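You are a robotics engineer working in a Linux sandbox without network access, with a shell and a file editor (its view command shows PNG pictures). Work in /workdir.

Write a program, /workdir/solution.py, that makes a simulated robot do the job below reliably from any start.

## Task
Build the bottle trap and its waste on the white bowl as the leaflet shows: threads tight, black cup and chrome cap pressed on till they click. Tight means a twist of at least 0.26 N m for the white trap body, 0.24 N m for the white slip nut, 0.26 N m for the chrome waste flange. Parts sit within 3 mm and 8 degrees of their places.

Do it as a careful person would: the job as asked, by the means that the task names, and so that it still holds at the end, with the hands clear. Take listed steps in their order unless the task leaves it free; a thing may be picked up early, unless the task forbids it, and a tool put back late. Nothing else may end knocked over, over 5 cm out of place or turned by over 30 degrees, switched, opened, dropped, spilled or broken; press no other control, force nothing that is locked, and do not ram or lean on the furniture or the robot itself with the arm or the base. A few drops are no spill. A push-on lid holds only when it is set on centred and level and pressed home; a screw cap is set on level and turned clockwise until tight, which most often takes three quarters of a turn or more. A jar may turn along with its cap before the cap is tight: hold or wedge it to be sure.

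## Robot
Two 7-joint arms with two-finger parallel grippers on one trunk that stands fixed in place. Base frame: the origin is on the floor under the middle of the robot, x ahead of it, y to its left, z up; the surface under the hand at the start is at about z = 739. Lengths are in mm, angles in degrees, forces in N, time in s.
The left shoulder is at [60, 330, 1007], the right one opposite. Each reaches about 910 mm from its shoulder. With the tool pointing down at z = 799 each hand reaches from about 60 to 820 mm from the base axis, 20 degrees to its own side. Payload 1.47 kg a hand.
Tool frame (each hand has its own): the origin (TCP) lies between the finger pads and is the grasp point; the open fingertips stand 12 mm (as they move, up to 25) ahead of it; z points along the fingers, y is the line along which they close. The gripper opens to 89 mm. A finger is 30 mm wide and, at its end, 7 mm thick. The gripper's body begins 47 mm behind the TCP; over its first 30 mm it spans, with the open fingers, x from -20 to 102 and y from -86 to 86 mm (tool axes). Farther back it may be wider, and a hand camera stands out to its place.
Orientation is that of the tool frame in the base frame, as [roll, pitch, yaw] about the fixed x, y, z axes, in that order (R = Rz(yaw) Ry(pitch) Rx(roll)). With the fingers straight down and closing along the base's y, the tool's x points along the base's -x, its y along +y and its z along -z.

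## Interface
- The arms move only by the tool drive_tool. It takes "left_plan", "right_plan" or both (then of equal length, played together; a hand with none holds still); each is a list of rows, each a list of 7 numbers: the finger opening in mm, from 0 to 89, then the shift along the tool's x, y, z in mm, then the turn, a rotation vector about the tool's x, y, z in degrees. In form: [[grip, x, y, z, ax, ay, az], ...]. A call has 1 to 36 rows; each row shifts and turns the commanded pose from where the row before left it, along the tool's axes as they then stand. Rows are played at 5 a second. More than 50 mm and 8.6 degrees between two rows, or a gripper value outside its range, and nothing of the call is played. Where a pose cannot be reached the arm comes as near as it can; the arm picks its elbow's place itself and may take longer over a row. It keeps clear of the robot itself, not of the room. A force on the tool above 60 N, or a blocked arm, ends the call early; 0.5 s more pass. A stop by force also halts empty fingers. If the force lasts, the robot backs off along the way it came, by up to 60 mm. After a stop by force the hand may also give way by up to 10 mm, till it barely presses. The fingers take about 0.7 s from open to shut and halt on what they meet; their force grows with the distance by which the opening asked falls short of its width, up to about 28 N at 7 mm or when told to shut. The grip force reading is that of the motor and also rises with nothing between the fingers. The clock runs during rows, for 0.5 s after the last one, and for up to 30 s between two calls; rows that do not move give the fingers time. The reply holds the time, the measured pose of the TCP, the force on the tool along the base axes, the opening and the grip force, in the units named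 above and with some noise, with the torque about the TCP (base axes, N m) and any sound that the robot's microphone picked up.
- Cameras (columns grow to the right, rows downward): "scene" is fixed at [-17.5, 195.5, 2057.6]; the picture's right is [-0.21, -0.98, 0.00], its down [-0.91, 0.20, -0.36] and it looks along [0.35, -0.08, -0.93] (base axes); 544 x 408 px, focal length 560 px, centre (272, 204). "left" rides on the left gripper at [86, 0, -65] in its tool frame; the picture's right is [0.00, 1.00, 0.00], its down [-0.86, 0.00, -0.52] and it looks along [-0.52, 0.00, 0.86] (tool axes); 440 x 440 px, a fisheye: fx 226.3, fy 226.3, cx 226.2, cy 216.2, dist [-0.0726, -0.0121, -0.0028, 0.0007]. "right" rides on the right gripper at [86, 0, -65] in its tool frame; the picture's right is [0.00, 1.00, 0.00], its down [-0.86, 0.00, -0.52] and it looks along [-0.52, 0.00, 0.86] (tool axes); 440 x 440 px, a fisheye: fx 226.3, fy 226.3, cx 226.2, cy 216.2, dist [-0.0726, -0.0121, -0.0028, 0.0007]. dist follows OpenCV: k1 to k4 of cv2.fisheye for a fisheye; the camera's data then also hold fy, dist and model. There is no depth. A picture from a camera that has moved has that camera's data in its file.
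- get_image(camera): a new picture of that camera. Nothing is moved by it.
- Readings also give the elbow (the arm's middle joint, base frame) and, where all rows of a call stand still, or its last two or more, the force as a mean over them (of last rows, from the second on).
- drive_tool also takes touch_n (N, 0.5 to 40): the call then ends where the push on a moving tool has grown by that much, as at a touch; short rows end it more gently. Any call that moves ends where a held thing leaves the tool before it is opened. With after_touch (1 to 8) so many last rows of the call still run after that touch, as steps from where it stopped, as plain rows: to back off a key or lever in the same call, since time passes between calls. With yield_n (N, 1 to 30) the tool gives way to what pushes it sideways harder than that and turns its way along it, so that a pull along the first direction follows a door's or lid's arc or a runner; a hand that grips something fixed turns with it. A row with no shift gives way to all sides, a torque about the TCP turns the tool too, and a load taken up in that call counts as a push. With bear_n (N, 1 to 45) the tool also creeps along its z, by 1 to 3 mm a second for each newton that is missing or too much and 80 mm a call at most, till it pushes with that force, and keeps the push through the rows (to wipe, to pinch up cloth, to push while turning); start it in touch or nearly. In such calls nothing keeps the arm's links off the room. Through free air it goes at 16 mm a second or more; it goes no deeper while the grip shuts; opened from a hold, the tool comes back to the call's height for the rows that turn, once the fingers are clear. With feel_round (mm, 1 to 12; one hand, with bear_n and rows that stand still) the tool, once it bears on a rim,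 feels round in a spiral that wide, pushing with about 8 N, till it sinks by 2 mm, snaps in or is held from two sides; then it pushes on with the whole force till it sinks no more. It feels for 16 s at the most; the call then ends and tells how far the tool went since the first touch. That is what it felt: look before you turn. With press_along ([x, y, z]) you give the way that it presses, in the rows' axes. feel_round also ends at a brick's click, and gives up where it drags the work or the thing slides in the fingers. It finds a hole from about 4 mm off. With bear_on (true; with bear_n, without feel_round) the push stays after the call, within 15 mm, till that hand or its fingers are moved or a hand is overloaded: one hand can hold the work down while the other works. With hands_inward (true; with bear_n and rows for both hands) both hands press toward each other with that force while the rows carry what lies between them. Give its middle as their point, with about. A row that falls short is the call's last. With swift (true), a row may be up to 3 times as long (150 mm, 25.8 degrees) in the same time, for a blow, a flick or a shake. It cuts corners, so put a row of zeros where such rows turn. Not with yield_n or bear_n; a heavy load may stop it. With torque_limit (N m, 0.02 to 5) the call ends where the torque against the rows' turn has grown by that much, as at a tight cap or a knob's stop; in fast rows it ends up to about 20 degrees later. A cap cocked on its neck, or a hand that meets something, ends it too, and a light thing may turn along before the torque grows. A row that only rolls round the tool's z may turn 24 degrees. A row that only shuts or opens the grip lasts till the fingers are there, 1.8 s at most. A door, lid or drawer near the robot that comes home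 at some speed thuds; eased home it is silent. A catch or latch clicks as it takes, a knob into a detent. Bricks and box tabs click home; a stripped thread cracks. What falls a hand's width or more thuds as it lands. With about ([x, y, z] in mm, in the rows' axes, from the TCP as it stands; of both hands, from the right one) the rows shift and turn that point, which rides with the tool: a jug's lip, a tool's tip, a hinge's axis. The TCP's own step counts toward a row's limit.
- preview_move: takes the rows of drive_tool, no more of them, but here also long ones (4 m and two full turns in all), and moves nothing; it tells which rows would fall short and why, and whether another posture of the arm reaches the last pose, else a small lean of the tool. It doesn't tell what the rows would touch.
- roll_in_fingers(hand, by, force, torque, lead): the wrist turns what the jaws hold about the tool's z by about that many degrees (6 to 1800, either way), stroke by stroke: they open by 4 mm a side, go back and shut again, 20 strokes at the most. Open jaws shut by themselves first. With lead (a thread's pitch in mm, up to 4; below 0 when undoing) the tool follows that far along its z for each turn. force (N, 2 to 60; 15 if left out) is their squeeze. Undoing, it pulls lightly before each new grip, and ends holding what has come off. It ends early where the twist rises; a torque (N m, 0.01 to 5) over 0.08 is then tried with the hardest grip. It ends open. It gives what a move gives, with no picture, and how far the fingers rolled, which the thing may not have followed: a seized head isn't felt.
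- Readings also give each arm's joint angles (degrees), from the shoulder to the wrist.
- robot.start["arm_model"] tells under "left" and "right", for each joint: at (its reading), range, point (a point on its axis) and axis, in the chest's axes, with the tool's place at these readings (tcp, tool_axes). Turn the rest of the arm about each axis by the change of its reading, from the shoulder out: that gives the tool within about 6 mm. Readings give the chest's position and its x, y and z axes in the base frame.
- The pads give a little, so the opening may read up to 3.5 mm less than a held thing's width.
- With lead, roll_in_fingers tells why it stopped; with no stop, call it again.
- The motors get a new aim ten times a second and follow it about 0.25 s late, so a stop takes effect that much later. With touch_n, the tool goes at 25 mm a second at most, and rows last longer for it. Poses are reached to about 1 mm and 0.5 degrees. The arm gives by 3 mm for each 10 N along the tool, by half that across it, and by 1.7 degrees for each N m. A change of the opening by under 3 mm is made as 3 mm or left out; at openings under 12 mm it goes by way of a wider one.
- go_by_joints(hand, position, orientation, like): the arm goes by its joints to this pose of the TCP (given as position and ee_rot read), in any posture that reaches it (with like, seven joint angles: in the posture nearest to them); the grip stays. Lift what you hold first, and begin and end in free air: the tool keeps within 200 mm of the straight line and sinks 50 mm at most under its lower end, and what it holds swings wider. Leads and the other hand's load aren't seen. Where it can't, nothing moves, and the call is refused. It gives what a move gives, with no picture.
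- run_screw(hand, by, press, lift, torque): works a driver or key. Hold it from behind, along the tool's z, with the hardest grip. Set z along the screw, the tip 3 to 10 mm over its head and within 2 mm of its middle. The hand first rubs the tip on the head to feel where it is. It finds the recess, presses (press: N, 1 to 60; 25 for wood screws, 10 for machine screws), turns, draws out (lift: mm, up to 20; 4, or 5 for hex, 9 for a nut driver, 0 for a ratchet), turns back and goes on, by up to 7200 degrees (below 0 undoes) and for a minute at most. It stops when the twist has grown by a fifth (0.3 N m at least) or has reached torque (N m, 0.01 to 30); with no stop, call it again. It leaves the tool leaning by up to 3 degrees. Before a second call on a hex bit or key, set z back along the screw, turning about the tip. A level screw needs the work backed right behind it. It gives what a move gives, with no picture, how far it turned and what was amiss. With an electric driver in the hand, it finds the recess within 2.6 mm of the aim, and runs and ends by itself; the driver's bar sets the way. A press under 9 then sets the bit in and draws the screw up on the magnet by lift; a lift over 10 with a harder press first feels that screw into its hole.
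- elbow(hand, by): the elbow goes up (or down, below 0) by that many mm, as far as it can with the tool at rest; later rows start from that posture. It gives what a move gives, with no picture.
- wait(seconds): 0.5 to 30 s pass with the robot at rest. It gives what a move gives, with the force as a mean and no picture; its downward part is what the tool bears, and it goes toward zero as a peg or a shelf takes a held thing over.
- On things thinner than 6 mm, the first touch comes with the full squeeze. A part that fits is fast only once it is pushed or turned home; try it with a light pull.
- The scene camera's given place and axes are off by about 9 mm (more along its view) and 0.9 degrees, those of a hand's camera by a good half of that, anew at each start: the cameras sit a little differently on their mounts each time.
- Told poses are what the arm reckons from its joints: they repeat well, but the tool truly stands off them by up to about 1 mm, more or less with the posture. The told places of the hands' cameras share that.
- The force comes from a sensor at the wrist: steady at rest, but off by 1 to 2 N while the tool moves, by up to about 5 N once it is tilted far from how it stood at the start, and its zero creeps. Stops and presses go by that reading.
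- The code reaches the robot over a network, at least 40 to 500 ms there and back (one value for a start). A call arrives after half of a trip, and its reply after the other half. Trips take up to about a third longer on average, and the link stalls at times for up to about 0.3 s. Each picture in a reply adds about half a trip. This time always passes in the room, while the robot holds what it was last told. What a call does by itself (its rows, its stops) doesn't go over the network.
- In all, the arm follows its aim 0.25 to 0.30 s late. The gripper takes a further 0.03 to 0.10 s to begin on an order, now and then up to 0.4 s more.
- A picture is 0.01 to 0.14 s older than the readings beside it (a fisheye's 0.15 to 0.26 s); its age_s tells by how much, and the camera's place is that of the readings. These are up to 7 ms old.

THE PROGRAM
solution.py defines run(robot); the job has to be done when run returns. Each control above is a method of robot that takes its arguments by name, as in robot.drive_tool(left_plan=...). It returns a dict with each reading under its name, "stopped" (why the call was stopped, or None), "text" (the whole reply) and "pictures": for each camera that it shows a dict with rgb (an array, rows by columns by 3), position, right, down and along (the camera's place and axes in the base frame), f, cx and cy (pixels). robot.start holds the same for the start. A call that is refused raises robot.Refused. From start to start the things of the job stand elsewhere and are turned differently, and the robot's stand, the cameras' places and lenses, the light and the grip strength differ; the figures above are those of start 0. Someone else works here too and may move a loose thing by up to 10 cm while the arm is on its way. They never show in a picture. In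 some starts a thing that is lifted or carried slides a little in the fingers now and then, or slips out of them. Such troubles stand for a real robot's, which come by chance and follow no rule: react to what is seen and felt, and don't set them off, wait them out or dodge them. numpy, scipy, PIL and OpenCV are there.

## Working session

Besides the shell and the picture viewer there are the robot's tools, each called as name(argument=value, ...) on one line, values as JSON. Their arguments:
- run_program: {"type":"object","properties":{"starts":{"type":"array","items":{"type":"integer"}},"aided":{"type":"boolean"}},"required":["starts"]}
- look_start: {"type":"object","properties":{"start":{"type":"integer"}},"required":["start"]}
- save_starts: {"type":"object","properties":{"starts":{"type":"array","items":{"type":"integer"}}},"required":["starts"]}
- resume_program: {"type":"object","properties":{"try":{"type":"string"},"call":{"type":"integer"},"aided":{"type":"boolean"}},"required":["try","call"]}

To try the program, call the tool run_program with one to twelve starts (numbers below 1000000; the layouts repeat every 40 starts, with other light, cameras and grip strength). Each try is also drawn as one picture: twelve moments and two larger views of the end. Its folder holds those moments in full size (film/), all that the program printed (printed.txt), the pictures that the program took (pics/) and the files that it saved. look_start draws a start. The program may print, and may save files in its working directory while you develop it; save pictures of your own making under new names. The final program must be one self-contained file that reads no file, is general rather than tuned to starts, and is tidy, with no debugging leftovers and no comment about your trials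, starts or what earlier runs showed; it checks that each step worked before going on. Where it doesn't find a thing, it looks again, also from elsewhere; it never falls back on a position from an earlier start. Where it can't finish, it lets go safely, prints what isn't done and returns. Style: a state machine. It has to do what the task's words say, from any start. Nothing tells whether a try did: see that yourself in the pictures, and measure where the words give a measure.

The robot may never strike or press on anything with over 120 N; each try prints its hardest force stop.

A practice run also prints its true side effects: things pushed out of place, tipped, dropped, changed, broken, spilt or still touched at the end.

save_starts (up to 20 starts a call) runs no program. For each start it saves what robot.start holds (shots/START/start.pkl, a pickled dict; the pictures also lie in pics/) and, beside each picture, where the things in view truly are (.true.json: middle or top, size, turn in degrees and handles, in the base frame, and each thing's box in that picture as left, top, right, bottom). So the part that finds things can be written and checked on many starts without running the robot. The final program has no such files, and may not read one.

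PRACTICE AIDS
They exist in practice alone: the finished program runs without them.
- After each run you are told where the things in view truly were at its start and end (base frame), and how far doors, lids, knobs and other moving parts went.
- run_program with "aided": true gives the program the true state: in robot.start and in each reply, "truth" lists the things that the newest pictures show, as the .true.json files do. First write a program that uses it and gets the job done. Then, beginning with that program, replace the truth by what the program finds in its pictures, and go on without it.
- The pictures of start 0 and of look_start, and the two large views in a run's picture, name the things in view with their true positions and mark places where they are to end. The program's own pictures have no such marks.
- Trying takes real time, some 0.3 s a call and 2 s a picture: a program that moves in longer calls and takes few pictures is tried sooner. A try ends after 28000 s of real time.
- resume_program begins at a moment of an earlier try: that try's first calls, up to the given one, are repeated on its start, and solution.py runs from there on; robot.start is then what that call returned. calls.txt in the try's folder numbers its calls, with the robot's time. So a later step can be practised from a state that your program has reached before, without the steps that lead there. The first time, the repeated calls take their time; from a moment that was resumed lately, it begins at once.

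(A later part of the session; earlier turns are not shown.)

```bash
cd /workdir; cat src/e_kit.py src/e_search.py
```

```text
# ----------------------------------------------------------------- the kit

@dataclass(frozen=True)
class Hold:
    """A way to have the fingers on a part, in that part's frame."""
    height: float        # up to which the fingers reach along its axis
    width: float         # the opening at which they are on it
    clear: float         # the opening with which they come and go
    grip: float = 0.0    # the opening that is asked for to hold it
    depth: float = 7.0   # how far behind their ends its axis crosses them; None: at their foremost corner
    leans: tuple = (0, 10, 20, -10, 30, -20, 45, -45, 60, -60, 75, 86, -75, -86)
    ease: float = 0.0    # by which spread fingers draw in before they push it on
    give: float = 0.025  # by which the pads yield to each newton
    corner: float = 12.0  # how far off the middle of a leaning finger's end its height is taken

    def tool(self, azimuth, lean):
        """The tool's pose; a positive lean lifts the camera."""
        rotation = turn(Z * azimuth) @ DOWN @ turn(Y * lean)
        tip = fingertip(self.width)
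        corner = rotation @ [-self.corner * np.sign(lean * (90 - abs(lean))), 0, tip - 3]
        on_axis = corner if self.depth is None else rotation[:, 2] * (tip - self.depth)
        return pose([*-on_axis[:2], self.height - corner[2] + 3 * np.sign(90 - abs(lean))], rotation)


class PalmHold(Hold):
    """The gripper's body lies on a rim that the fingertips would slide off."""

    def tool(self, azimuth, lean):
        rotation = turn(Z * azimuth) @ DOWN @ turn(Y * lean)
        return pose(Z * (self.height + 18 * rotation[2, 0]) + PALM * rotation[:, 2], rotation)


@dataclass(eq=False)
class Part:
    """A part of the kit. Its frame is at its foot, with z up as it is built in."""
    name: str
    shape: Shape
    tint: tuple             # see View.tints
    tilts: tuple            # at which it can lie about, the most usual first
    holds: tuple = ()       # to carry it
    entry: float = 0.0      # heights above the board: where it meets the stack,
    rest: float = 0.0       # where it comes to rest by itself,
    home: float = 0.0       # and where it belongs
    push: float = 0.0       # the most force with which the carrying fingers push it on
    settles: bool = False   # if that usually gets it home
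    press: Hold = None      # to press it home,
    forces: tuple = ()      # with these forces in turn
    clicks: bool = False
    twist: Hold = None      # to screw it home,
    torque: float = 0.0     # to this torque at least
    pose: np.ndarray = None  # where it is, if that is known
    turned: float = 0.0     # how far it has been screwed on

    @property
    def middle(self):
        return apply(self.pose, self.shape.middle)

    @property
    def skin(self):
        return apply(self.pose, self.shape.skin)


def lathed(*section):
    return Shape(Lathe(section))


def from_inside(height, grip, *leans, ease=0.0):
    """A soft ring sits on spread fingers, upright or on their corners."""
    return Hold(height, grip, 0, grip, None, leans, ease)


def from_above(height, grip, clear):
    """The fingertips press on a part, and get off it before they leave."""
    return Hold(height, grip, clear, grip, None, (0, 5, 10, 15, 20, 25))


def with_palm(height):
    return PalmHold(height, WIDEST, WIDEST, WIDEST, leans=(0, 2, 4, 7, 10), give=0)


def from_below(height, width):
    """For a part that stands on its head."""
    return Hold(height, width, width + 16, leans=(135, -135, 120, -120))


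def wedge_pose(side, lean):
    """The tool's pose on the bowl as the corners of the half open fingers meet its wall from some side."""
    rotation = turn(Z * 180) @ DOWN @ turn(-Y * lean)
    return pose(rotation=turn(Z * side)) @ pose([16, 0, 28] - rotation @ [-14, 0, fingertip(WEDGE_GAP) - 1], rotation)


WEDGE_GAP = 43.0
FULL_FORCE = 60.0
BOARD_HALF = np.array([320.0, 150.0])
BOARD_THICKNESS = 9.0
BOWL_ON_BOARD = 45 * Y
TALLEST = 99.0
THREAD_TURN = 1120.0
HOLDER = lathed((27.5, 0), (35, 0), (35, 10), (27.5, 10))
PEG = lathed((0, 0), (12, 0), (12, 16), (0, 16)).skin + [-115, 79, 0]
OUTLET = Lathe([(0, 22), (16.3, 22), (16.3, 45), (17.6, 45), (17.6, 57.3), (14.4, 57.3), (14, 27), (0, 27)],
               pose(Z * 38, turn(Y * 90)))
BODY_BARREL = Hold(42, 52.5, 66)
BODY_COLLAR = Hold(20, 52.5, 66)
OUTLET_HOLD = Hold(32.7, 34.4, 56, leans=(40, 45, 30, 20))
CUP_HOLD = Hold(4, 47.6, 70, depth=10, leans=(-78,))


def make_kit():
    """The parts, in the leaflet's order."""
    return [
        Part("white trap bowl", lathed((0, 0), (27.2, 0), (27.1, 43), (25.8, 56), (24.3, 56), (24.1, 3), (0, 3)),
             (0, 0, -0.1), (0,), press=from_above(56, 44, 44), forces=(8,)),
        Part("green bowl seal", lathed((21.1, 0), (22.7, 0), (23.7, 6.7), (25.9, 6.9), (26, 9), (21.2, 9)),
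             (-0.62, -0.3, -0.45), (0, 17), (from_inside(2, 19, 0), from_inside(2.5, 31, 45)),
             56, 54.3, 50, 38, True, from_inside(2, 19, 0, 5, 10), (14, 22, 30, 38, 44)),
        Part("white trap body",
             Shape(Lathe([(27.6, 0), (29.3, 0), (29.6, 15.3), (26.4, 19), (26, 58.6), (20.9, 64.7), (20.7, 84),
                          (17.2, 84), (16.5, 14), (26.3, 14)]), OUTLET),
             (0, 0, 0.3), (95, -95, 107, -107, 84, -84, 119, -119, 0),
             (Hold(66, 41.5, 62, depth=10), Hold(98, 41.5, 62, depth=10, leans=(100, -100, 115, -115)),
              Hold(17, 59, 74, depth=10, leans=(95, -95, 110, -110, 125, -125))),
             59, 52, 44.3, twist=Hold(65, 41.5, 54, leans=(0, 10, 20)), torque=0.26),
        Part("grey inlet pipe",
             lathed((14, 0), (16.1, 0), (16, 82.3), (16.3, 82.3), (16.3, 90.3), (16, 90.3), (16, 95), (13.7, 95)),
             (0, 0.03, -0.35), (0, 90, 180), (Hold(75, 31.8, 48, depth=10), from_below(20, 31.8)),
             128.3, 124.5, 98, 14, False, with_palm(95), (20, 28, 36, 44, 52, FULL_FORCE)),
        Part("blue cone washer", lathed((16.7, 0), (19.4, 0), (20.8, 3), (20.9, 9), (16.1, 9)),
             (-0.48, 0.38, -0.15), (0, 20), (from_inside(2, 20, 45, ease=6),),
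             193.3, 191.8, 125.3, 14, True, from_above(9, 36, 48), (9, 14, 22, 32, 42)),
        Part("white slip nut",
             lathed((22.4, 0), (24.6, 0), (24.8, 18.3), (23.6, 20), (16.6, 20), (17.1, 16.7), (21.7, 16.7)),
             (0, 0, 0.2), (0, 17, 90, 180), (Hold(7, 49.5, 64), from_below(15, 49.5)),
             193.3, 126, 118.3, twist=Hold(8, 49.5, 62, leans=(0, 10, 20)), torque=0.24),
        Part("black waste cup",
             lathed((17.2, 0), (19.5, 0), (19.7, 12), (23.9, 18.5), (24.2, 41.3), (26, 41.5), (25.9, 46), (21.4, 46),
                    (20.5, 18), (17, 15)),
             (0, 0.02, -1.3), (0, 80, 180), (Hold(32, 51.2, 66, depth=10), from_below(37, 47.6)),
             193.3, 176.4, 174.8, 14, False, with_palm(46), (18, 28, 38, 46, 53, FULL_FORCE), clicks=True),
        Part("yellow basin gasket", lathed((26.5, 0), (28.9, 0), (28.9, 11), (20.9, 11), (20.7, 4.5), (26.5, 4.5)),
             (0.2, -1.05, 0.1), (0, 17), (from_inside(3.3, 19, 0), from_inside(3.8, 30.5, 45)),
             220.8, 216.5, 216.5, 0, True, with_palm(11), (6, 9, 14, 20)),
        Part("chrome waste flange",
             lathed((14, 0), (18.8, 0), (19.5, 24.5), (28.5, 24.5), (28.9, 31), (19.8, 32), (17.7, 28.7),
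                    (17.3, 3.7), (13.5, 3.5)),
             (0, 0.03, -0.35), (0, 20, 68, 180), (Hold(23, 57.6, 72), from_below(18, 38)),
             227.9, 208, 202.3, twist=Hold(26.1, 57.6, 70, leans=(0, 5, 10, 15, 20), corner=2), torque=0.26),
        Part("teal hair catcher",
             lathed((0, 0), (16.6, 0), (16.8, 20), (14.4, 20), (14.8, 3), (4, 3), (3.8, 44), (0, 44)),
             (-0.88, 0, -0.5), (0, 20, 90, 118), (Hold(31, 8, 26),),
             234, 205.5, 205.5, 0, True, from_above(43.3, 0, 0), (8,)),
        Part("chrome waste cap",
             lathed((4.5, 0), (8.3, 0), (8.3, 11.5), (25.3, 11.8), (25.8, 15.3), (15, 18), (0, 19), (0, 10), (4.5, 10)),
             (0, 0, 0), (0, 35, 65, 180), (Hold(7, 51.9, 66), from_below(10, 16.6)),
             249.5, 241.3, 239.8, 14, False, from_above(18, 0, 0), (18, 28, 38, 46, 53, FULL_FORCE), clicks=True),
    ]


# ---------------------------------------------------------- finding things

POSSIBLE, LIKELY, CERTAIN = 0.35, 0.48, 0.68


class EdgeMap:
    """Where views from above agree on an edge, layer by layer; its direction is kept as a doubled angle."""

    CELL = np.array([2.0, 2.0, 3.0])
    MARGIN, SIZE, FOCAL = 32, 440, 180.0

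    def __init__(self, views, low, high):
        self.corner = np.array(low, float)
        first = self.corner - self.MARGIN * self.CELL * [1, 1, 0]
        columns, rows, layers = (np.subtract(high, low) / self.CELL).astype(int) + np.array([2, 2, 0]) * self.MARGIN + 1
        sums = np.zeros((layers, rows, columns, 3), np.float32)
        for view in views:
            edges, way = self._straight_down(view), first - view.eye
            for layer in range(layers):
                scale = self.FOCAL / max(-way[2] - layer * self.CELL[2], 1)
                matrix = np.column_stack([np.diag(scale * self.CELL[:2]), scale * way[:2] + (self.SIZE - 1) / 2])
                sums[layer] += cv2.warpAffine(edges, matrix, (columns, rows),
                                              flags=cv2.WARP_INVERSE_MAP | cv2.INTER_LINEAR)
        self.edges = np.moveaxis(sums[..., :2] / (sums[..., 2:] + 0.03), -1, 1).copy()

    def _straight_down(self, view):
        """A view's weighted edges and the weights, as if it looked straight down; long lines are left out."""
        slopes = (np.arange(self.SIZE) - (self.SIZE - 1) / 2) / self.FOCAL
        rays = np.dstack([*np.meshgrid(slopes, slopes), -np.ones((self.SIZE, self.SIZE))])
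        points = view.eye + 200 * rays
        image = np.sqrt(view.sample(view.project(points)) / view.calibration.white + 0.02)
        slope = cv2.Sobel(image, -1, 1, 0) + 1j * cv2.Sobel(image, -1, 0, 1)
        doubled = np.sum(slope ** 2, axis=2)
        doubled /= np.abs(doubled) + 0.1
        lines = cv2.HoughLinesP(np.uint8(np.abs(doubled) > 0.5), 1, 0.01, 90, minLineLength=110, maxLineGap=1)
        seen = cv2.resize(view.sees(points[2::4, 2::4]).astype(float), None, fx=4, fy=4) > 0.99
        weight = seen / norm(rays) ** 6
        doubled *= cv2.polylines(weight.copy(), [] if lines is None else lines.reshape(-1, 2, 2), False, 0, 4)
        layers = np.dstack([doubled.real, doubled.imag, weight])
        return cv2.GaussianBlur(layers.astype(np.float32), None, 0.7)

    def match(self, points, across):
        """For each cell, how well an outline whose points are given from there fits."""
        layers, _, rows, columns = self.edges.shape
        total = np.zeros((rows - 2 * self.MARGIN, columns - 2 * self.MARGIN), np.float32)
        cells = np.round((points - Z * self.corner[2]) / self.CELL).astype(int) + [self.MARGIN, self.MARGIN, 0]
        cells = np.clip(cells, 0, [2 * self.MARGIN, 2 * self.MARGIN, layers - 1])
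        for (column, row, layer), (x, y, _) in zip(cells, across):
            window = self.edges[layer, :, row:row + total.shape[0], column:column + total.shape[1]]
            total += cv2.addWeighted(window[0], x * x - y * y, window[1], 2 * x * y, 0)
        return total / len(points)

    def candidates(self, shape, tilt, floors, count=8):
        """The best fitting poses of a shape that lies at some tilt on one of some floors."""
        resting = shape.resting(tilt)
        points, across, _ = shape.edges(shape.middle + 400 * resting[2, :3], 5.0)
        points, across = (column[::len(points) // 70 + 1] for column in (points, across))
        sway = shape.extent * abs(np.sin(np.radians(tilt))) if shape.is_round else shape.extent
        yaws = np.linspace(0, 360, int(sway) + 1, endpoint=False)
        poses = [pose(Z * floor, turn(Z * yaw)) @ resting for yaw in yaws for floor in floors]
        scores = np.array([self.match(apply(where, points), across @ where[:3, :3].T) for where in poses])
        best = scores.max(axis=0)
        peaks = np.argwhere(best >= cv2.dilate(best, np.ones((21, 21))))
        peaks = sorted(peaks, key=lambda peak: -best[tuple(peak)])[:count]
        return [(best[row, column], shifted(poses[scores[:, row, column].argmax()],
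                                            (self.corner + self.CELL * [column, row, 0]) * [1, 1, 0]))
                for row, column in peaks]


def seen_points(shape, where, view, hiders=()):
    points = apply(where, shape.face(apply(inverse(where), view.eye)))
    return points[in_sight(view, points, hiders)]


def likeness(part, where, views, hiders=()):
    """How well the colours at a pose are those of a part, from 0 to 1.

    They may be paler or deeper, and close to the hand the part may be in its brownish shade.
    """
    tints = [view.tints(points) for view in views if len(points := seen_points(part.shape, where, view, hiders))]
    if not tints:
        return 0.0
    shade = np.interp(norm(views[0].told_tool[:3, 3] - apply(where, part.shape.middle)), [60, 110], [2.2, 1.0])
    seen = np.median(np.concatenate(tints), axis=0) + (shade - 1) * np.array([-0.04, 0.08, 0])
    hue = np.array(part.tint[:2])
    depth = np.clip(seen[:2] @ hue / (hue @ hue + 1e-6), 0.65, 1.7)
    off_hue = norm(seen[:2] - depth * hue) / (0.28 + 0.1 * norm(hue)) / np.sqrt(shade)
    return 1 / (1 + off_hue ** 4 + ((seen[2] - part.tint[2]) / shade) ** 4)


def rated_fit(part, views, guess, spread, reach=5, hiders=(), **options):
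    """How sure it is that a part lies near a guess, and its pose there."""
    where, score = fit_pose(part.shape, views, guess, spread, reach, hiders, **options)
    return score * likeness(part, where, views, hiders), where


def refine(part, views, guess, level):
    """Like rated_fit, for a loose part: it lies flat on the board or the table unless the views say otherwise."""
    views = nearest(views, guess[:3, 3], 4)
    if max(view.sees(apply(guess, part.shape.skin)).mean() for view in views) < 0.7:
        return 0.0, guess
    score, where = rated_fit(part, views, guess, (4, 4, 4, 10, 10, 10), spacing=3.0)
    if score > POSSIBLE and apart(where, guess)[1] > 3:
        score, where = rated_fit(part, views, where, (4, 4, 4, 10, 10, 10), spacing=3.0)
    if tilt_of(where) < 25:
        foot = apply(where, part.shape.middle) - part.shape.middle
        foot[2] = min((level, level - BOARD_THICKNESS), key=lambda floor: abs(floor - foot[2]))
        flat_score, flat = rated_fit(part, views, pose(foot, upright(where)), (2, 2, 0, 0, 0, 5), 3, spacing=3.0)
        if flat_score > 0.9 * score:
            return max(score, flat_score), flat
    return score, where


def sightings(part, edge_map, views, level, taken):
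    """Where a part may lie: pairs of how sure that is and the pose."""
    for tilt in part.tilts:
        guesses = [(score * likeness(part, where, nearest(views, where[:3, 3], 2)), where)
                   for score, where in edge_map.candidates(part.shape, tilt, (level, level - BOARD_THICKNESS))
                   if site_of(part, where, taken) is None]
        for _, guess in sorted(guesses, key=first, reverse=True)[:3 if tilt == part.tilts[0] else 2]:
            score, where = refine(part, views, guess, level)
            yield score * (1.0 if abs(tilt_of(where) - part.tilts[0]) < 30 else 0.9), where


def site_of(part, where, sites):
    """The number of the site at which a part's middle lies, or None."""
    return next(iter(np.flatnonzero(norm((sites - apply(where, part.shape.middle))[:, :2]) < 33)), None)


def find_parts(parts, views, centre, reach, taken):
    """Poses of the parts that are seen round a point at the board's level, off the sites that are taken."""
    edge_map = EdgeMap(views, centre - [*reach, BOARD_THICKNESS], centre + [*reach, TALLEST])
    options = [(score, row, where) for row, part in enumerate(parts)
               for score, where in sightings(part, edge_map, views, centre[2], taken) if score > LIKELY]
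    sites, poses = list(taken), {}
    scores = np.zeros((len(parts), len(taken) + len(options)))
    for score, row, where in sorted(options, key=first, reverse=True):
        if site_of(parts[row], where, sites) is None:
            sites.append(apply(where, parts[row].shape.middle))
        cell = row, site_of(parts[row], where, sites)
        if cell[1] >= len(taken) and cell not in poses:
            scores[cell], poses[cell] = score ** 2, where
    return {parts[cell[0]]: poses[cell] for cell in zip(*linear_sum_assignment(scores, True)) if cell in poses}


def find_outlet(views, seat, hiders):
    """How sure it is that the outlet of a body is seen, and its direction."""
    shape, to_cameras = Shape(Lathe(OUTLET.section)), [inverse(view.camera) for view in views]

    def fitted(yaw):
        x, score = fit_edges([(view, shape) for view in views],
                             lambda x: to_cameras @ seat @ pose(x[:3], turn(Z * (yaw + x[3]))) @ OUTLET.frame,
                             (0.3, 0.3, 2, 8), 5, hiders, 3.0)
        return score, yaw + x[3]

    return max(map(fitted, range(0, 360, 12)))


def find_bowl(bowl, view, near):
    """Where the bowl's foot seems to be in a view whose camera is not calibrated yet, or None."""
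    edge_map = EdgeMap([view], near - [35, 35, 24], near + [35, 35, 81])
    fits = [rated_fit(bowl, [view], guess, (6, 6, 9, 0, 0, 0), hiders=[(HOLDER, guess)])
            for _, guess in edge_map.candidates(bowl.shape, 0, near[2] + np.arange(-24, 25, 3))]
    score, where = max(((score / (1 + ((where[2, 3] - near[2]) / 30) ** 6), where) for score, where in fits), key=first)
    return where[:3, 3] if score > POSSIBLE else None


def guess_mount(views, feet):
    """Shifts a camera on its mount so that most places where it sees the bowl agree; returns that place."""
    rows = np.vstack([np.hstack([np.eye(3), -view.told[:3, :3]]) for view in views] + [0.2 * np.eye(6)[3:]])
    targets, weights = np.concatenate([*feet, np.zeros(3)]), np.ones(len(rows))
    for _ in range(20):
        x = np.linalg.lstsq(rows * weights[:, None], targets * weights, rcond=None)[0]
        weights[:-3] = np.repeat(1 / np.hypot(1, norm((rows @ x - targets)[:-3].reshape(-1, 3)) / 3), 3)
    views[0].calibration.mount = pose(x[3:])
    return x[:3]


def fit_mount(bowl, views, foot, height_doubt):
    """Calibrates a camera on the bowl; returns how sure that is, and the bowl's foot."""
    calibration, spread = views[0].calibration, [9, 9, 9, 1, 1, 1, 9, 9, height_doubt]

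    def layout(x):
        return [inverse(view.camera @ pose(x[:3], turn(x[3:6]))) @ pose(foot + x[6:]) for view in views]

    for reach in (9, 7, 5):
        x, score = fit_edges([(view, bowl.shape) for view in views], layout, spread, reach, [(HOLDER, pose(foot))])
        calibration.mount, foot = calibration.mount @ pose(x[:3], turn(x[3:6])), foot + x[6:]
    colours = np.concatenate([view.sample(view.project(points)) for view in views
                              if len(points := seen_points(bowl.shape, pose(foot), view))])
    calibration.white = np.percentile(colours, 75, axis=0)
    return score, foot


def find_board(views, level):
    """The pose of the dark, bluish board at some level."""
    cell = 4
    points = np.dstack(np.meshgrid(np.arange(20, 1060, cell), np.arange(-600, 600, cell), level))
    shades = [np.where(view.sees(points), view.tints(points) @ [-1, 1, -0.5], np.nan) for view in views]
    shade = np.ma.median(np.ma.masked_invalid(shades), axis=0).filled(np.nan)
    slopes = cv2.GaussianBlur(np.nan_to_num(np.dstack(np.gradient(shade))).clip(-0.25, 0.25), None, 1.2)
    offsets = np.dstack(np.meshgrid(np.arange(-280, 281, cell), np.arange(-368, 369, cell), 0))

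    def fitted(yaw):
        inside = np.all(np.abs(offsets @ turn(Z * yaw))[..., :2] < BOARD_HALF, axis=2)
        scores = cv2.matchTemplate(np.float32(slopes), np.dstack(np.gradient(np.float32(inside))), cv2.TM_CCORR)
        corner = np.unravel_index(scores.argmax(), scores.shape)
        return scores.max(), pose(points[corner] - offsets[0, 0], turn(Z * yaw))

    return max(map(fitted, np.arange(-112, -68, 0.4)), key=first)[1]


def find_leaflet(views, board):
    """Points of the leaflet that leans behind the board: the plane in which the views agree on its print."""
    width, length, slope = 420, 328, 54
    inks = [cv2.GaussianBlur(cv2.morphologyEx(np.log(view.rgb.mean(axis=2) + 30), cv2.MORPH_BLACKHAT,
                                              np.ones((7, 7))), None, 0.8).clip(0, 0.3) for view in views]
    marks = [np.argwhere((ink > 0.12) & (ink >= cv2.dilate(ink, np.ones((2, 2)))))[:, ::-1] for ink in inks]
    rays = [view.rays(pixels) for view, pixels in zip(views, marks)]
    rays = [ray[view.sees(view.eye + 400 * ray) & (ray @ board[:3, 1] > 0)] for view, ray in zip(views, rays)]

    def agreement(yaw, distance):
        sheet = board @ pose([0, distance, -BOARD_THICKNESS], turn(Z * yaw) @ turn(X * slope))
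        places, weights = [], []
        for view, ray in zip(views, rays):
            eye, ray = apply(inverse(sheet), view.eye), ray @ sheet[:3, :3]
            local = eye - ray * (eye[2] / np.minimum(ray[:, 2:], -1e-3))
            local = np.vstack([local[(np.abs(local[:, 0]) < width) & (np.abs(local[:, 1] - 170) < 150)], Y * length])
            places.append(local[:, 0])
            weights.append(np.median([other.sample(other.project(apply(sheet, local)), ink)
                                      for other, ink in zip(views, inks) if other is not view], axis=0))
        printed = np.concatenate(places)[np.concatenate(weights) > 0.12]
        return len(printed), printed, sheet

    count, printed, sheet = max((agreement(yaw, BOARD_HALF[1] + gap) for yaw in np.arange(-24, 25, 1.5)
                                 for gap in range(-10, 160, 4)), key=first)
    middles = np.arange(-200, 201, 5)
    covered = np.array([np.sum(np.abs(printed - middle) < width / 2) for middle in middles])
    possible = middles[covered >= 0.98 * covered.max()]
    grid = np.mgrid[possible[0] - width / 2:possible[-1] + width / 2 + 12:12, 0:length + 12:12, 0:1]
    return apply(sheet, grid.reshape(3, -1).T)
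```

```bash
cd /workdir; sed -n 283,355p src/i_build.py; cat src/g_plan.py
```

```text
            cost, tool = self.pilot.best(room, places @ load.grasp, way_out)
            if cost < np.inf:
                self.pilot.approach(arm, tool, Z * lift)
                arm.retreat = tool[:3, 3] + way_out, Z
                return tool
        raise Setback(f"there is no way to put down the {self.part.name}")

    def let_go(self):
        arm, load = self.arm, self.arm.load
        self.part.pose, arm.load = arm.tool @ load.in_tool, None
        arm.set_grip(load.hold.clear)
        arm.back_out()

    def set_down(self):
        """Puts the part on a free spot of the board, or else back, to take it anew from there."""
        arm, load = self.arm, self.arm.load
        back = Destination(State.SET_DOWN, [load.origin], Z * STAND_OFF)
        destinations = [*self.resting_places(load.origin)][::-1 if load.slack else 1] + [back]
        place = self.carry(destinations, STAND_OFF + load.slack) @ inverse(load.grasp)
        held = arm.aim @ load.in_tool
        tool = pose(place[:3, 3], swing(held[:3, 2], place[:3, 2]) @ held[:3, :3]) @ inverse(load.in_tool)
        arm.move(shifted(tool, Z * (22 + load.slack)), 14)
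        for _ in range(2):
            if not arm.feel(shifted(tool, -Z * 4)) or arm.tool[2, 3] < tool[2, 3] + 4 + load.slack:
                self.let_go()
                return State.CHOOSE
        load.slack += self.part.shape.extent / 2
        raise Setback(f"something is under the {self.part.name}")

    # Building it in

    def set_on(self):
        """Lines the part up with the stack by sight, lowers it by touch and lets go."""
        arm, part, load, support = self.arm, self.part, self.arm.load, self.bench.highest
        self.carry([self.destination], part.entry + HOVER - part.rest)
        for _ in range(3):
            view = arm.look()
            self.see_load(view)
            held = arm.tool @ load.in_tool
            seen, score = fit_pose(support.shape, [view], support.pose, (0.7, 0.7, 0.3, 0, 0, 0), 4,
                                   [(part.shape, held), *self.hiders(support)])
            if score > LIKELY:
                support.pose[:2, 3] = seen[:2, 3]
            elif 0 < score < 0.3 - 0.02 * self.setbacks:
                raise Setback(f"the {support.name} is no longer seen at its place")
            lined_up = pose(self.bench.on_stack(part.entry + HOVER)[:3, 3], upright(held))
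            if max(apart(held, lined_up)) < 2.5:
                break
            arm.move(lined_up @ inverse(load.in_tool), 10)
        arm.move(shifted(lined_up, Z * (4 - HOVER)) @ inverse(load.in_tool), 6)
        self.lower()
        if part.push:
            self.push_on()
        self.is_on_stack, part.turned = True, 0.0
        self.let_go()
        if part.settles:
            return State.CHECK
        return State.PRESS if part.press else State.SCREW

    def lower(self):
        """Lowers the load to its rest; where it catches, pecks round that place."""
        arm, part = self.arm, self.part
        centre, lowest, misses = arm.aim, np.inf, 0
        floor = self.bench.level + arm.aim[2, 3] - (arm.aim @ arm.load.in_tool)[2, 3]
        while misses < len(PECKS):
            x, y, _ = centre[:3, 3] + PECKS[misses]
            if misses > 1:
                arm.play([shifted(arm.aim, Z * 2), pose([x, y, arm.aim[2, 3] + 2], centre[:3, :3])])
            arm.feel(pose([x, y, floor + part.rest - 3], centre[:3, :3]), force=7 if misses else 4)
            height = arm.tool[2, 3] - floor
            if height < part.rest + (1.3 if misses < 6 else 3.0):
                return
            if height < lowest - 2.5:
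# ---------------------------------------------------------------- planning

TABLE = 739.0
FARTHEST = 680.0
STAND_OFF = 48.0
AZIMUTHS = range(0, 360, 15)


@dataclass
class Load:
    """A part in the fingers."""
    part: Part
    hold: Hold
    origin: np.ndarray   # the part's pose before it was taken
    grasp: np.ndarray    # the tool's pose on the part, as planned
    in_tool: np.ndarray  # the part's pose on the tool, as measured
    slack: float = 0.0   # how far it may hang below that


class Bench:
    """What is known of the work place."""

    def __init__(self):
        self.kit = make_kit()
        self.stack = self.kit[:1]
        self.level = TABLE + BOARD_THICKNESS
        self.board = None
        self.leaflet, self.peg = np.zeros((2, 1, 3))

    @property
    def loose(self):
        return self.kit[len(self.stack):]

    @property
    def highest(self):
        return max(self.stack, key=lambda part: part.home + part.shape.height)

    def placed(self, but):
        """The parts whose poses are known, except for some."""
        return [part for part in self.kit if part.pose is not None and part not in but]

    def on_stack(self, height, yaw=0.0):
        """The pose on the stack's axis at a height above the board."""
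        return pose([*self.highest.pose[:2, 3], self.level + height], turn(Z * yaw))

    def way_over(self, part, hold):
        """The shift that takes the fingertips from a hold on a built-in part to above the stack."""
        top = max(part.rest + part.shape.height, self.highest.home + self.highest.shape.height)
        return Z * (top + 28 - part.home - hold.height)

    def way_aside(self, part):
        """The least level shift that takes a loose part out from under the stack."""
        overhang = cKDTree(np.vstack([built.skin for built in self.stack])[:, :2])
        others = cKDTree(np.vstack([self.peg, self.leaflet, *(other.skin for other in self.placed(but=[part]))]))

        def room(shift):
            return min(overhang.query((part.skin + shift)[:, :2])[0].min(), others.query(part.skin + shift)[0].min())

        if overhang.query(part.skin[:, :2])[0].min() > 8:
            return np.zeros(3)
        shifts = [distance * turn(Z * azimuth)[:, 0] for distance in range(0, 50, 7) for azimuth in AZIMUTHS]
        return max(shifts, key=lambda shift: min(room(shift), 10) - 0.05 * norm(shift))

    def floor(self, points):
        """The height of the board or the table under some points."""
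        if self.board is None:
            return self.level
        on_board = np.all(np.abs(apply(inverse(self.board), points)[..., :2]) < BOARD_HALF, axis=-1)
        return self.level - BOARD_THICKNESS * ~on_board

    def sites(self, parts):
        """The places that the leaflet and some parts take up."""
        sheet = self.leaflet[self.leaflet[:, 2] > self.level + 45]
        return [*sheet[::3], *(part.middle for part in parts if part.pose is not None)]

    def free_spots(self, part, near):
        """Places on the board with room for a part, the best first."""
        reach = BOARD_HALF - 55
        spots = apply(self.board, np.mgrid[-reach[0]:reach[0]:15, -reach[1]:reach[1] - 30:15, 0:1].reshape(3, -1).T)
        others = self.placed(but=[part])
        room = cKDTree(np.vstack([self.peg, *(other.skin for other in others)])[:, :2]).query(spots[:, :2])[0]
        bulky = [other.middle for other in others if other in self.stack or not other.shape.is_round]
        merit = (np.minimum(room, 80) + np.minimum(cKDTree(bulky).query(spots)[0], 180)
                 - 0.05 * norm(spots - near) - 0.1 * np.abs(spots[:, 0] - 480))
        chosen = []
        for spot in spots[np.argsort(-merit)]:
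            if len(chosen) < 4 and all(norm(spot - other) > 50 for other in chosen):
                chosen.append(spot)
        return chosen


class Room:
    """The free space for one arm, with the fingers at some openings.

    The fingers and the load may touch the parts that are worked on.
    """

    def __init__(self, bench, arm, gaps, work=(), gone=(), obstacles=()):
        self.bench, self.arm = bench, arm
        self.boxes = np.concatenate([hand_boxes(gap) for gap in gaps])
        self.is_finger = self.boxes[:, 1, 2] > 0
        self.corners = np.array([list(itertools.product(*box.T)) for box in self.boxes])
        placed = bench.placed(but=gone)
        self.work = np.concatenate([np.empty((0, 3))] + [part.skin for part in placed if part in work])
        others = [part.skin for part in placed if part not in work]
        self.things = cKDTree(np.concatenate([bench.leaflet, bench.peg, *others, *obstacles]))

    @staticmethod
    def _distance(boxes, points):
        points = points[np.all((points > boxes.min(axis=(0, 1)) - 30) & (points < boxes.max(axis=(0, 1)) + 30), axis=1)]
        outside = np.maximum(np.maximum(boxes[:, :1] - points, points - boxes[:, 1:]), 0)
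        return np.sqrt(np.einsum("ijk,ijk->ij", outside, outside).min(initial=900))

    def _load_at(self, tool):
        load = self.arm.load
        if load is None:
            return np.empty((0, 3))
        points = apply(tool @ load.in_tool, load.part.shape.skin[::3])
        points[::2] -= Z * load.slack
        return points

    def clearance(self, tool, joints):
        """How far arm, hand and load keep from everything; no more than 30 mm is told."""
        limbs, radii = self.arm.kinematics.limbs(joints)
        corners, load = apply(tool, self.corners), self._load_at(tool)
        heights = (corners[..., 2] - self.bench.floor(corners)).min(axis=1)
        return min(self._distance(self.boxes, apply(inverse(tool), self.things.data)),
                   8 * self._distance(self.boxes[~self.is_finger], apply(inverse(tool), self.work)),
                   np.where(self.is_finger, 12 * (heights + 2.5), heights).min(),
                   np.min(np.minimum(self.things.query(limbs)[0], limbs[:, 2] - self.bench.level) - radii),
                   self.things.query(load, distance_upper_bound=30)[0].min(initial=30))

    def headroom(self, tool):
        """How far hand and load are above the tallest of the loose parts."""
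        points = np.vstack([*apply(tool, self.corners), self._load_at(tool)])
        return points[:, 2].min() - self.bench.level - TALLEST

    def cost(self, tool, way_out=np.zeros(3)):
        """How bad it is to work at a pose that is reached and left along a shift; infinite if it can't be done."""
        joints, strain, clearance = None, 0, np.inf
        for share in np.linspace(0, 1, int(norm(way_out) / 40 + 1.9)):
            there = shifted(tool, share * way_out)
            joints = self.arm.kinematics.solve(there, joints)
            if joints is None or (clearance := min(clearance, self.clearance(there, joints))) < 3:
                return np.inf
            strain = max(strain, self.arm.kinematics.strain(joints, 4))
        travel, slant = np.abs(joints - self.arm.joints).max(), tool[2, 1]
        return strain + (max(0, 25 - clearance) / 10) ** 2 + (4 * slant) ** 2 + travel / 300

    def exits(self, tool, joints):
        """Places in free air that straight moves join to a pose: the distance, the pose and the joints of each."""
        back = -self.arm.outward(tool[:3, 3])
        overhead = tool[:3, 3] + 80 * Z
        away = unit((overhead - self.things.data[self.things.query(overhead)[1]]) * [1, 1, 0])
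        directions = unit([Z, Z + back, Z + away, -tool[:3, 2], Z - back, back, Z])
        margins = np.minimum(self.clearance(tool, joints) - 2, [8, 8, 8, 8, 8, 8, 4])
        for detour, (direction, least) in enumerate(zip(directions, margins)):
            posture, wanted = joints, 20 * bool(detour)
            for distance in range(0, 321, 20):
                there = shifted(tool, distance * direction)
                posture = self.arm.kinematics.solve(there, posture) if distance else joints
                if posture is None or (clearance := self.clearance(there, posture)) < least:
                    break
                if distance >= wanted and clearance > 18 and self.headroom(there) > 10:
                    yield distance + 15 * detour, there, posture
                    wanted = distance + 60

    def can_swing(self, start, end, margin, headroom):
        """If the way from one posture to another is clear, with all joints turning steadily."""
        forward = self.arm.kinematics.forward
        a, b = forward(start)[0][:3, 3], forward(end)[0][:3, 3]
        count = int(norm(a - b) / 20 + np.abs(end - start).max() / 7) + 2
        for share in sorted(np.linspace(0, 1, count + 1), key=lambda share: abs(share - 0.5)):
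            joints = start + share * (end - start)
            tool = forward(joints)[0]
            if (tool[0, 3] > max(a[0] + 40, b[0] + 40, FARTHEST) or self.headroom(tool) < headroom
                    or self.clearance(tool, joints) < margin):
                return False
        return True


class Pilot:
    """Takes the arms to their places and to viewpoints, round everything that is known."""

    def __init__(self, link, bench):
        self.bench = bench
        self.arms = left, right = [Arm(link, name) for name in HANDS]
        left.mate, right.mate = right, left
        self.random, self.variety = np.random.default_rng(0), 0.0

    def nearer(self, point):
        return min(self.arms, key=lambda arm: norm(point - arm.kinematics.shoulder))

    def best(self, room, poses, way_out=np.zeros(3), back=0):
        """The least cost among poses that are left by a shift or backward, and that pose.

        After a setback, chance has a say.
        """
        options = [(room.cost(tool, way_out - back * tool[:3, 2]) + self.variety * self.random.random(), tool)
                   for tool in poses]
        for cost, tool in sorted(options, key=first):
            stand_off = shifted(tool, way_out - back * tool[:3, 2])
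            joints = room.arm.kinematics.solve(stand_off) if cost < np.inf else None
            if joints is not None and any(room.exits(stand_off, joints)):
                return cost, tool
        return np.inf, None

    def choose(self, purpose, *arguments, **options):
        cost, tool = self.best(*arguments, **options)
        if cost == np.inf:
            raise Setback(f"there is no way to {purpose}")
        return tool

    def go(self, arm, target, opening=None, alone=True):
        """Takes an arm to a pose in free air, where it arrives with some opening."""
        if alone:
            self.park(arm.mate)
        arm.back_out()
        gaps = arm.gap, arm.gap if opening is None else opening
        leaving, both, arriving = (Room(self.bench, arm, some, obstacles=arm.mate.hull())
                                   for some in (gaps[:1], gaps, gaps[1:]))
        goal = arm.kinematics.solve(target)
        if goal is None:
            raise Setback(f"the {arm.name} arm doesn't reach there")
        if apart(arm.tool, target)[0] < 160 and both.can_swing(arm.joints, goal, 12, -TALLEST):
            stops = [(target, goal)]
        else:
            (way_up, _), *stops = self._route(both, leaving.exits(arm.aim, arm.joints), arriving.exits(target, goal))
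            if apart(arm.aim, way_up)[0] > 1:
                arm.move(way_up)
        arm.set_grip(arm.grip if opening is None else opening)
        for there, joints in stops:
            if np.abs(joints - arm.joints).max() > 3:
                arm.swing_to(there, joints)
        if max(apart(arm.aim, target)) > 0.3:
            arm.move(target, 16)

    @staticmethod
    def _route(room, starts, ends):
        """Poses and postures from one of some places to one of others, by way of the arm's home if need be."""
        home = 0, room.arm.home, room.arm.kinematics.solve(room.arm.home)
        clear = {}

        def is_clear(a, b):
            if (id(a), id(b)) not in clear:
                clear[id(a), id(b)] = room.can_swing(a[2], b[2], 15, 0)
            return clear[id(a), id(b)]

        pairs = sorted(itertools.product(starts, ends), key=lambda pair: pair[0][0] + pair[1][0])
        for route in pairs + [(start, home, end) for start, end in pairs]:
            if all(map(is_clear, route, route[1:])):
                return [stop[1:] for stop in route]
        raise Setback(f"there is no clear way for the {room.arm.name} arm")

    def approach(self, arm, tool, way_out, opening=None, alone=True):
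        """Takes an arm to a stand-off from its work, to which it will also draw back."""
        self.go(arm, shifted(tool, way_out), opening, alone)
        arm.retreat = tool[:3, 3] + way_out, unit(way_out)

    def park(self, arm):
        if apart(arm.tool, arm.home)[0] > 20:
            self.go(arm, arm.home, alone=False)

    def look_at(self, arm, point, distance, views=()):
        """A view of a point from about some distance before the TCP, from another side than the views so far."""
        outward = arm.outward(point)
        room, options = Room(self.bench, arm, [arm.gap]), []
        stack = cKDTree(np.vstack([part.skin for part in self.bench.stack]))

        def is_useful(tool, parallax):
            sight = apply(tool, CAMERA) - point
            leeway = stack.query(point + np.linspace(50 * unit(sight), sight, 20))[0].min()
            return leeway > 16 - 5 * self.variety and all(angle_between(sight, view.eye - point) > parallax
                                                          for view in views)

        for further, lean in itertools.product((0, 50, 110, 180), (0, 15, -15, 30, -30, 45, 60)):
            penalty = further / 50 + abs(lean) / 25
            if penalty < min(options, key=first, default=[np.inf])[0]:
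                rotations = [turn(np.cross(outward, Z) * lean) @ turn(Z * yaw) @ DOWN for yaw in AZIMUTHS[::2]]
                poses = [pose(point - rotation[:, 2] * (distance + further), rotation) for rotation in rotations]
                wanted = (75 - 20 * self.variety) * np.arctan2(CAMERA[0], distance + further - CAMERA[2])
                cost, tool = self.best(room, [tool for tool in poses if is_useful(tool, wanted)])
                options.append((cost + penalty, tool))
        cost, tool = min(options, key=first)
        if cost == np.inf:
            raise Setback("there is no viewpoint within reach")
        self.go(arm, tool)
        return arm.look()

    def look_down(self, arm, eyes):
        """Views straight down, from as near to each of some places as the camera gets."""
        views = []
        for eye in eyes:
            room, outward = Room(self.bench, arm, [0]), arm.outward(eye)
            rotations = [turn(Z * (heading(outward) + 180 + yaw)) @ DOWN @ turn(Y * lean)
                         for yaw, lean in ((0, 31), (0, 15), (50, 20), (-50, 20), (140, 15), (-140, 15))]
            for shift in (0, 60 * outward, -60 * outward, 80 * Z, -130 * outward, 130 * outward):
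                poses = [pose(eye + shift - rotation @ CAMERA, rotation) for rotation in rotations]
                cost, tool = self.best(room, poses)
                if cost < 4:
                    self.go(arm, tool, 0)
                    views.append(arm.look())
                    break
        return views
```

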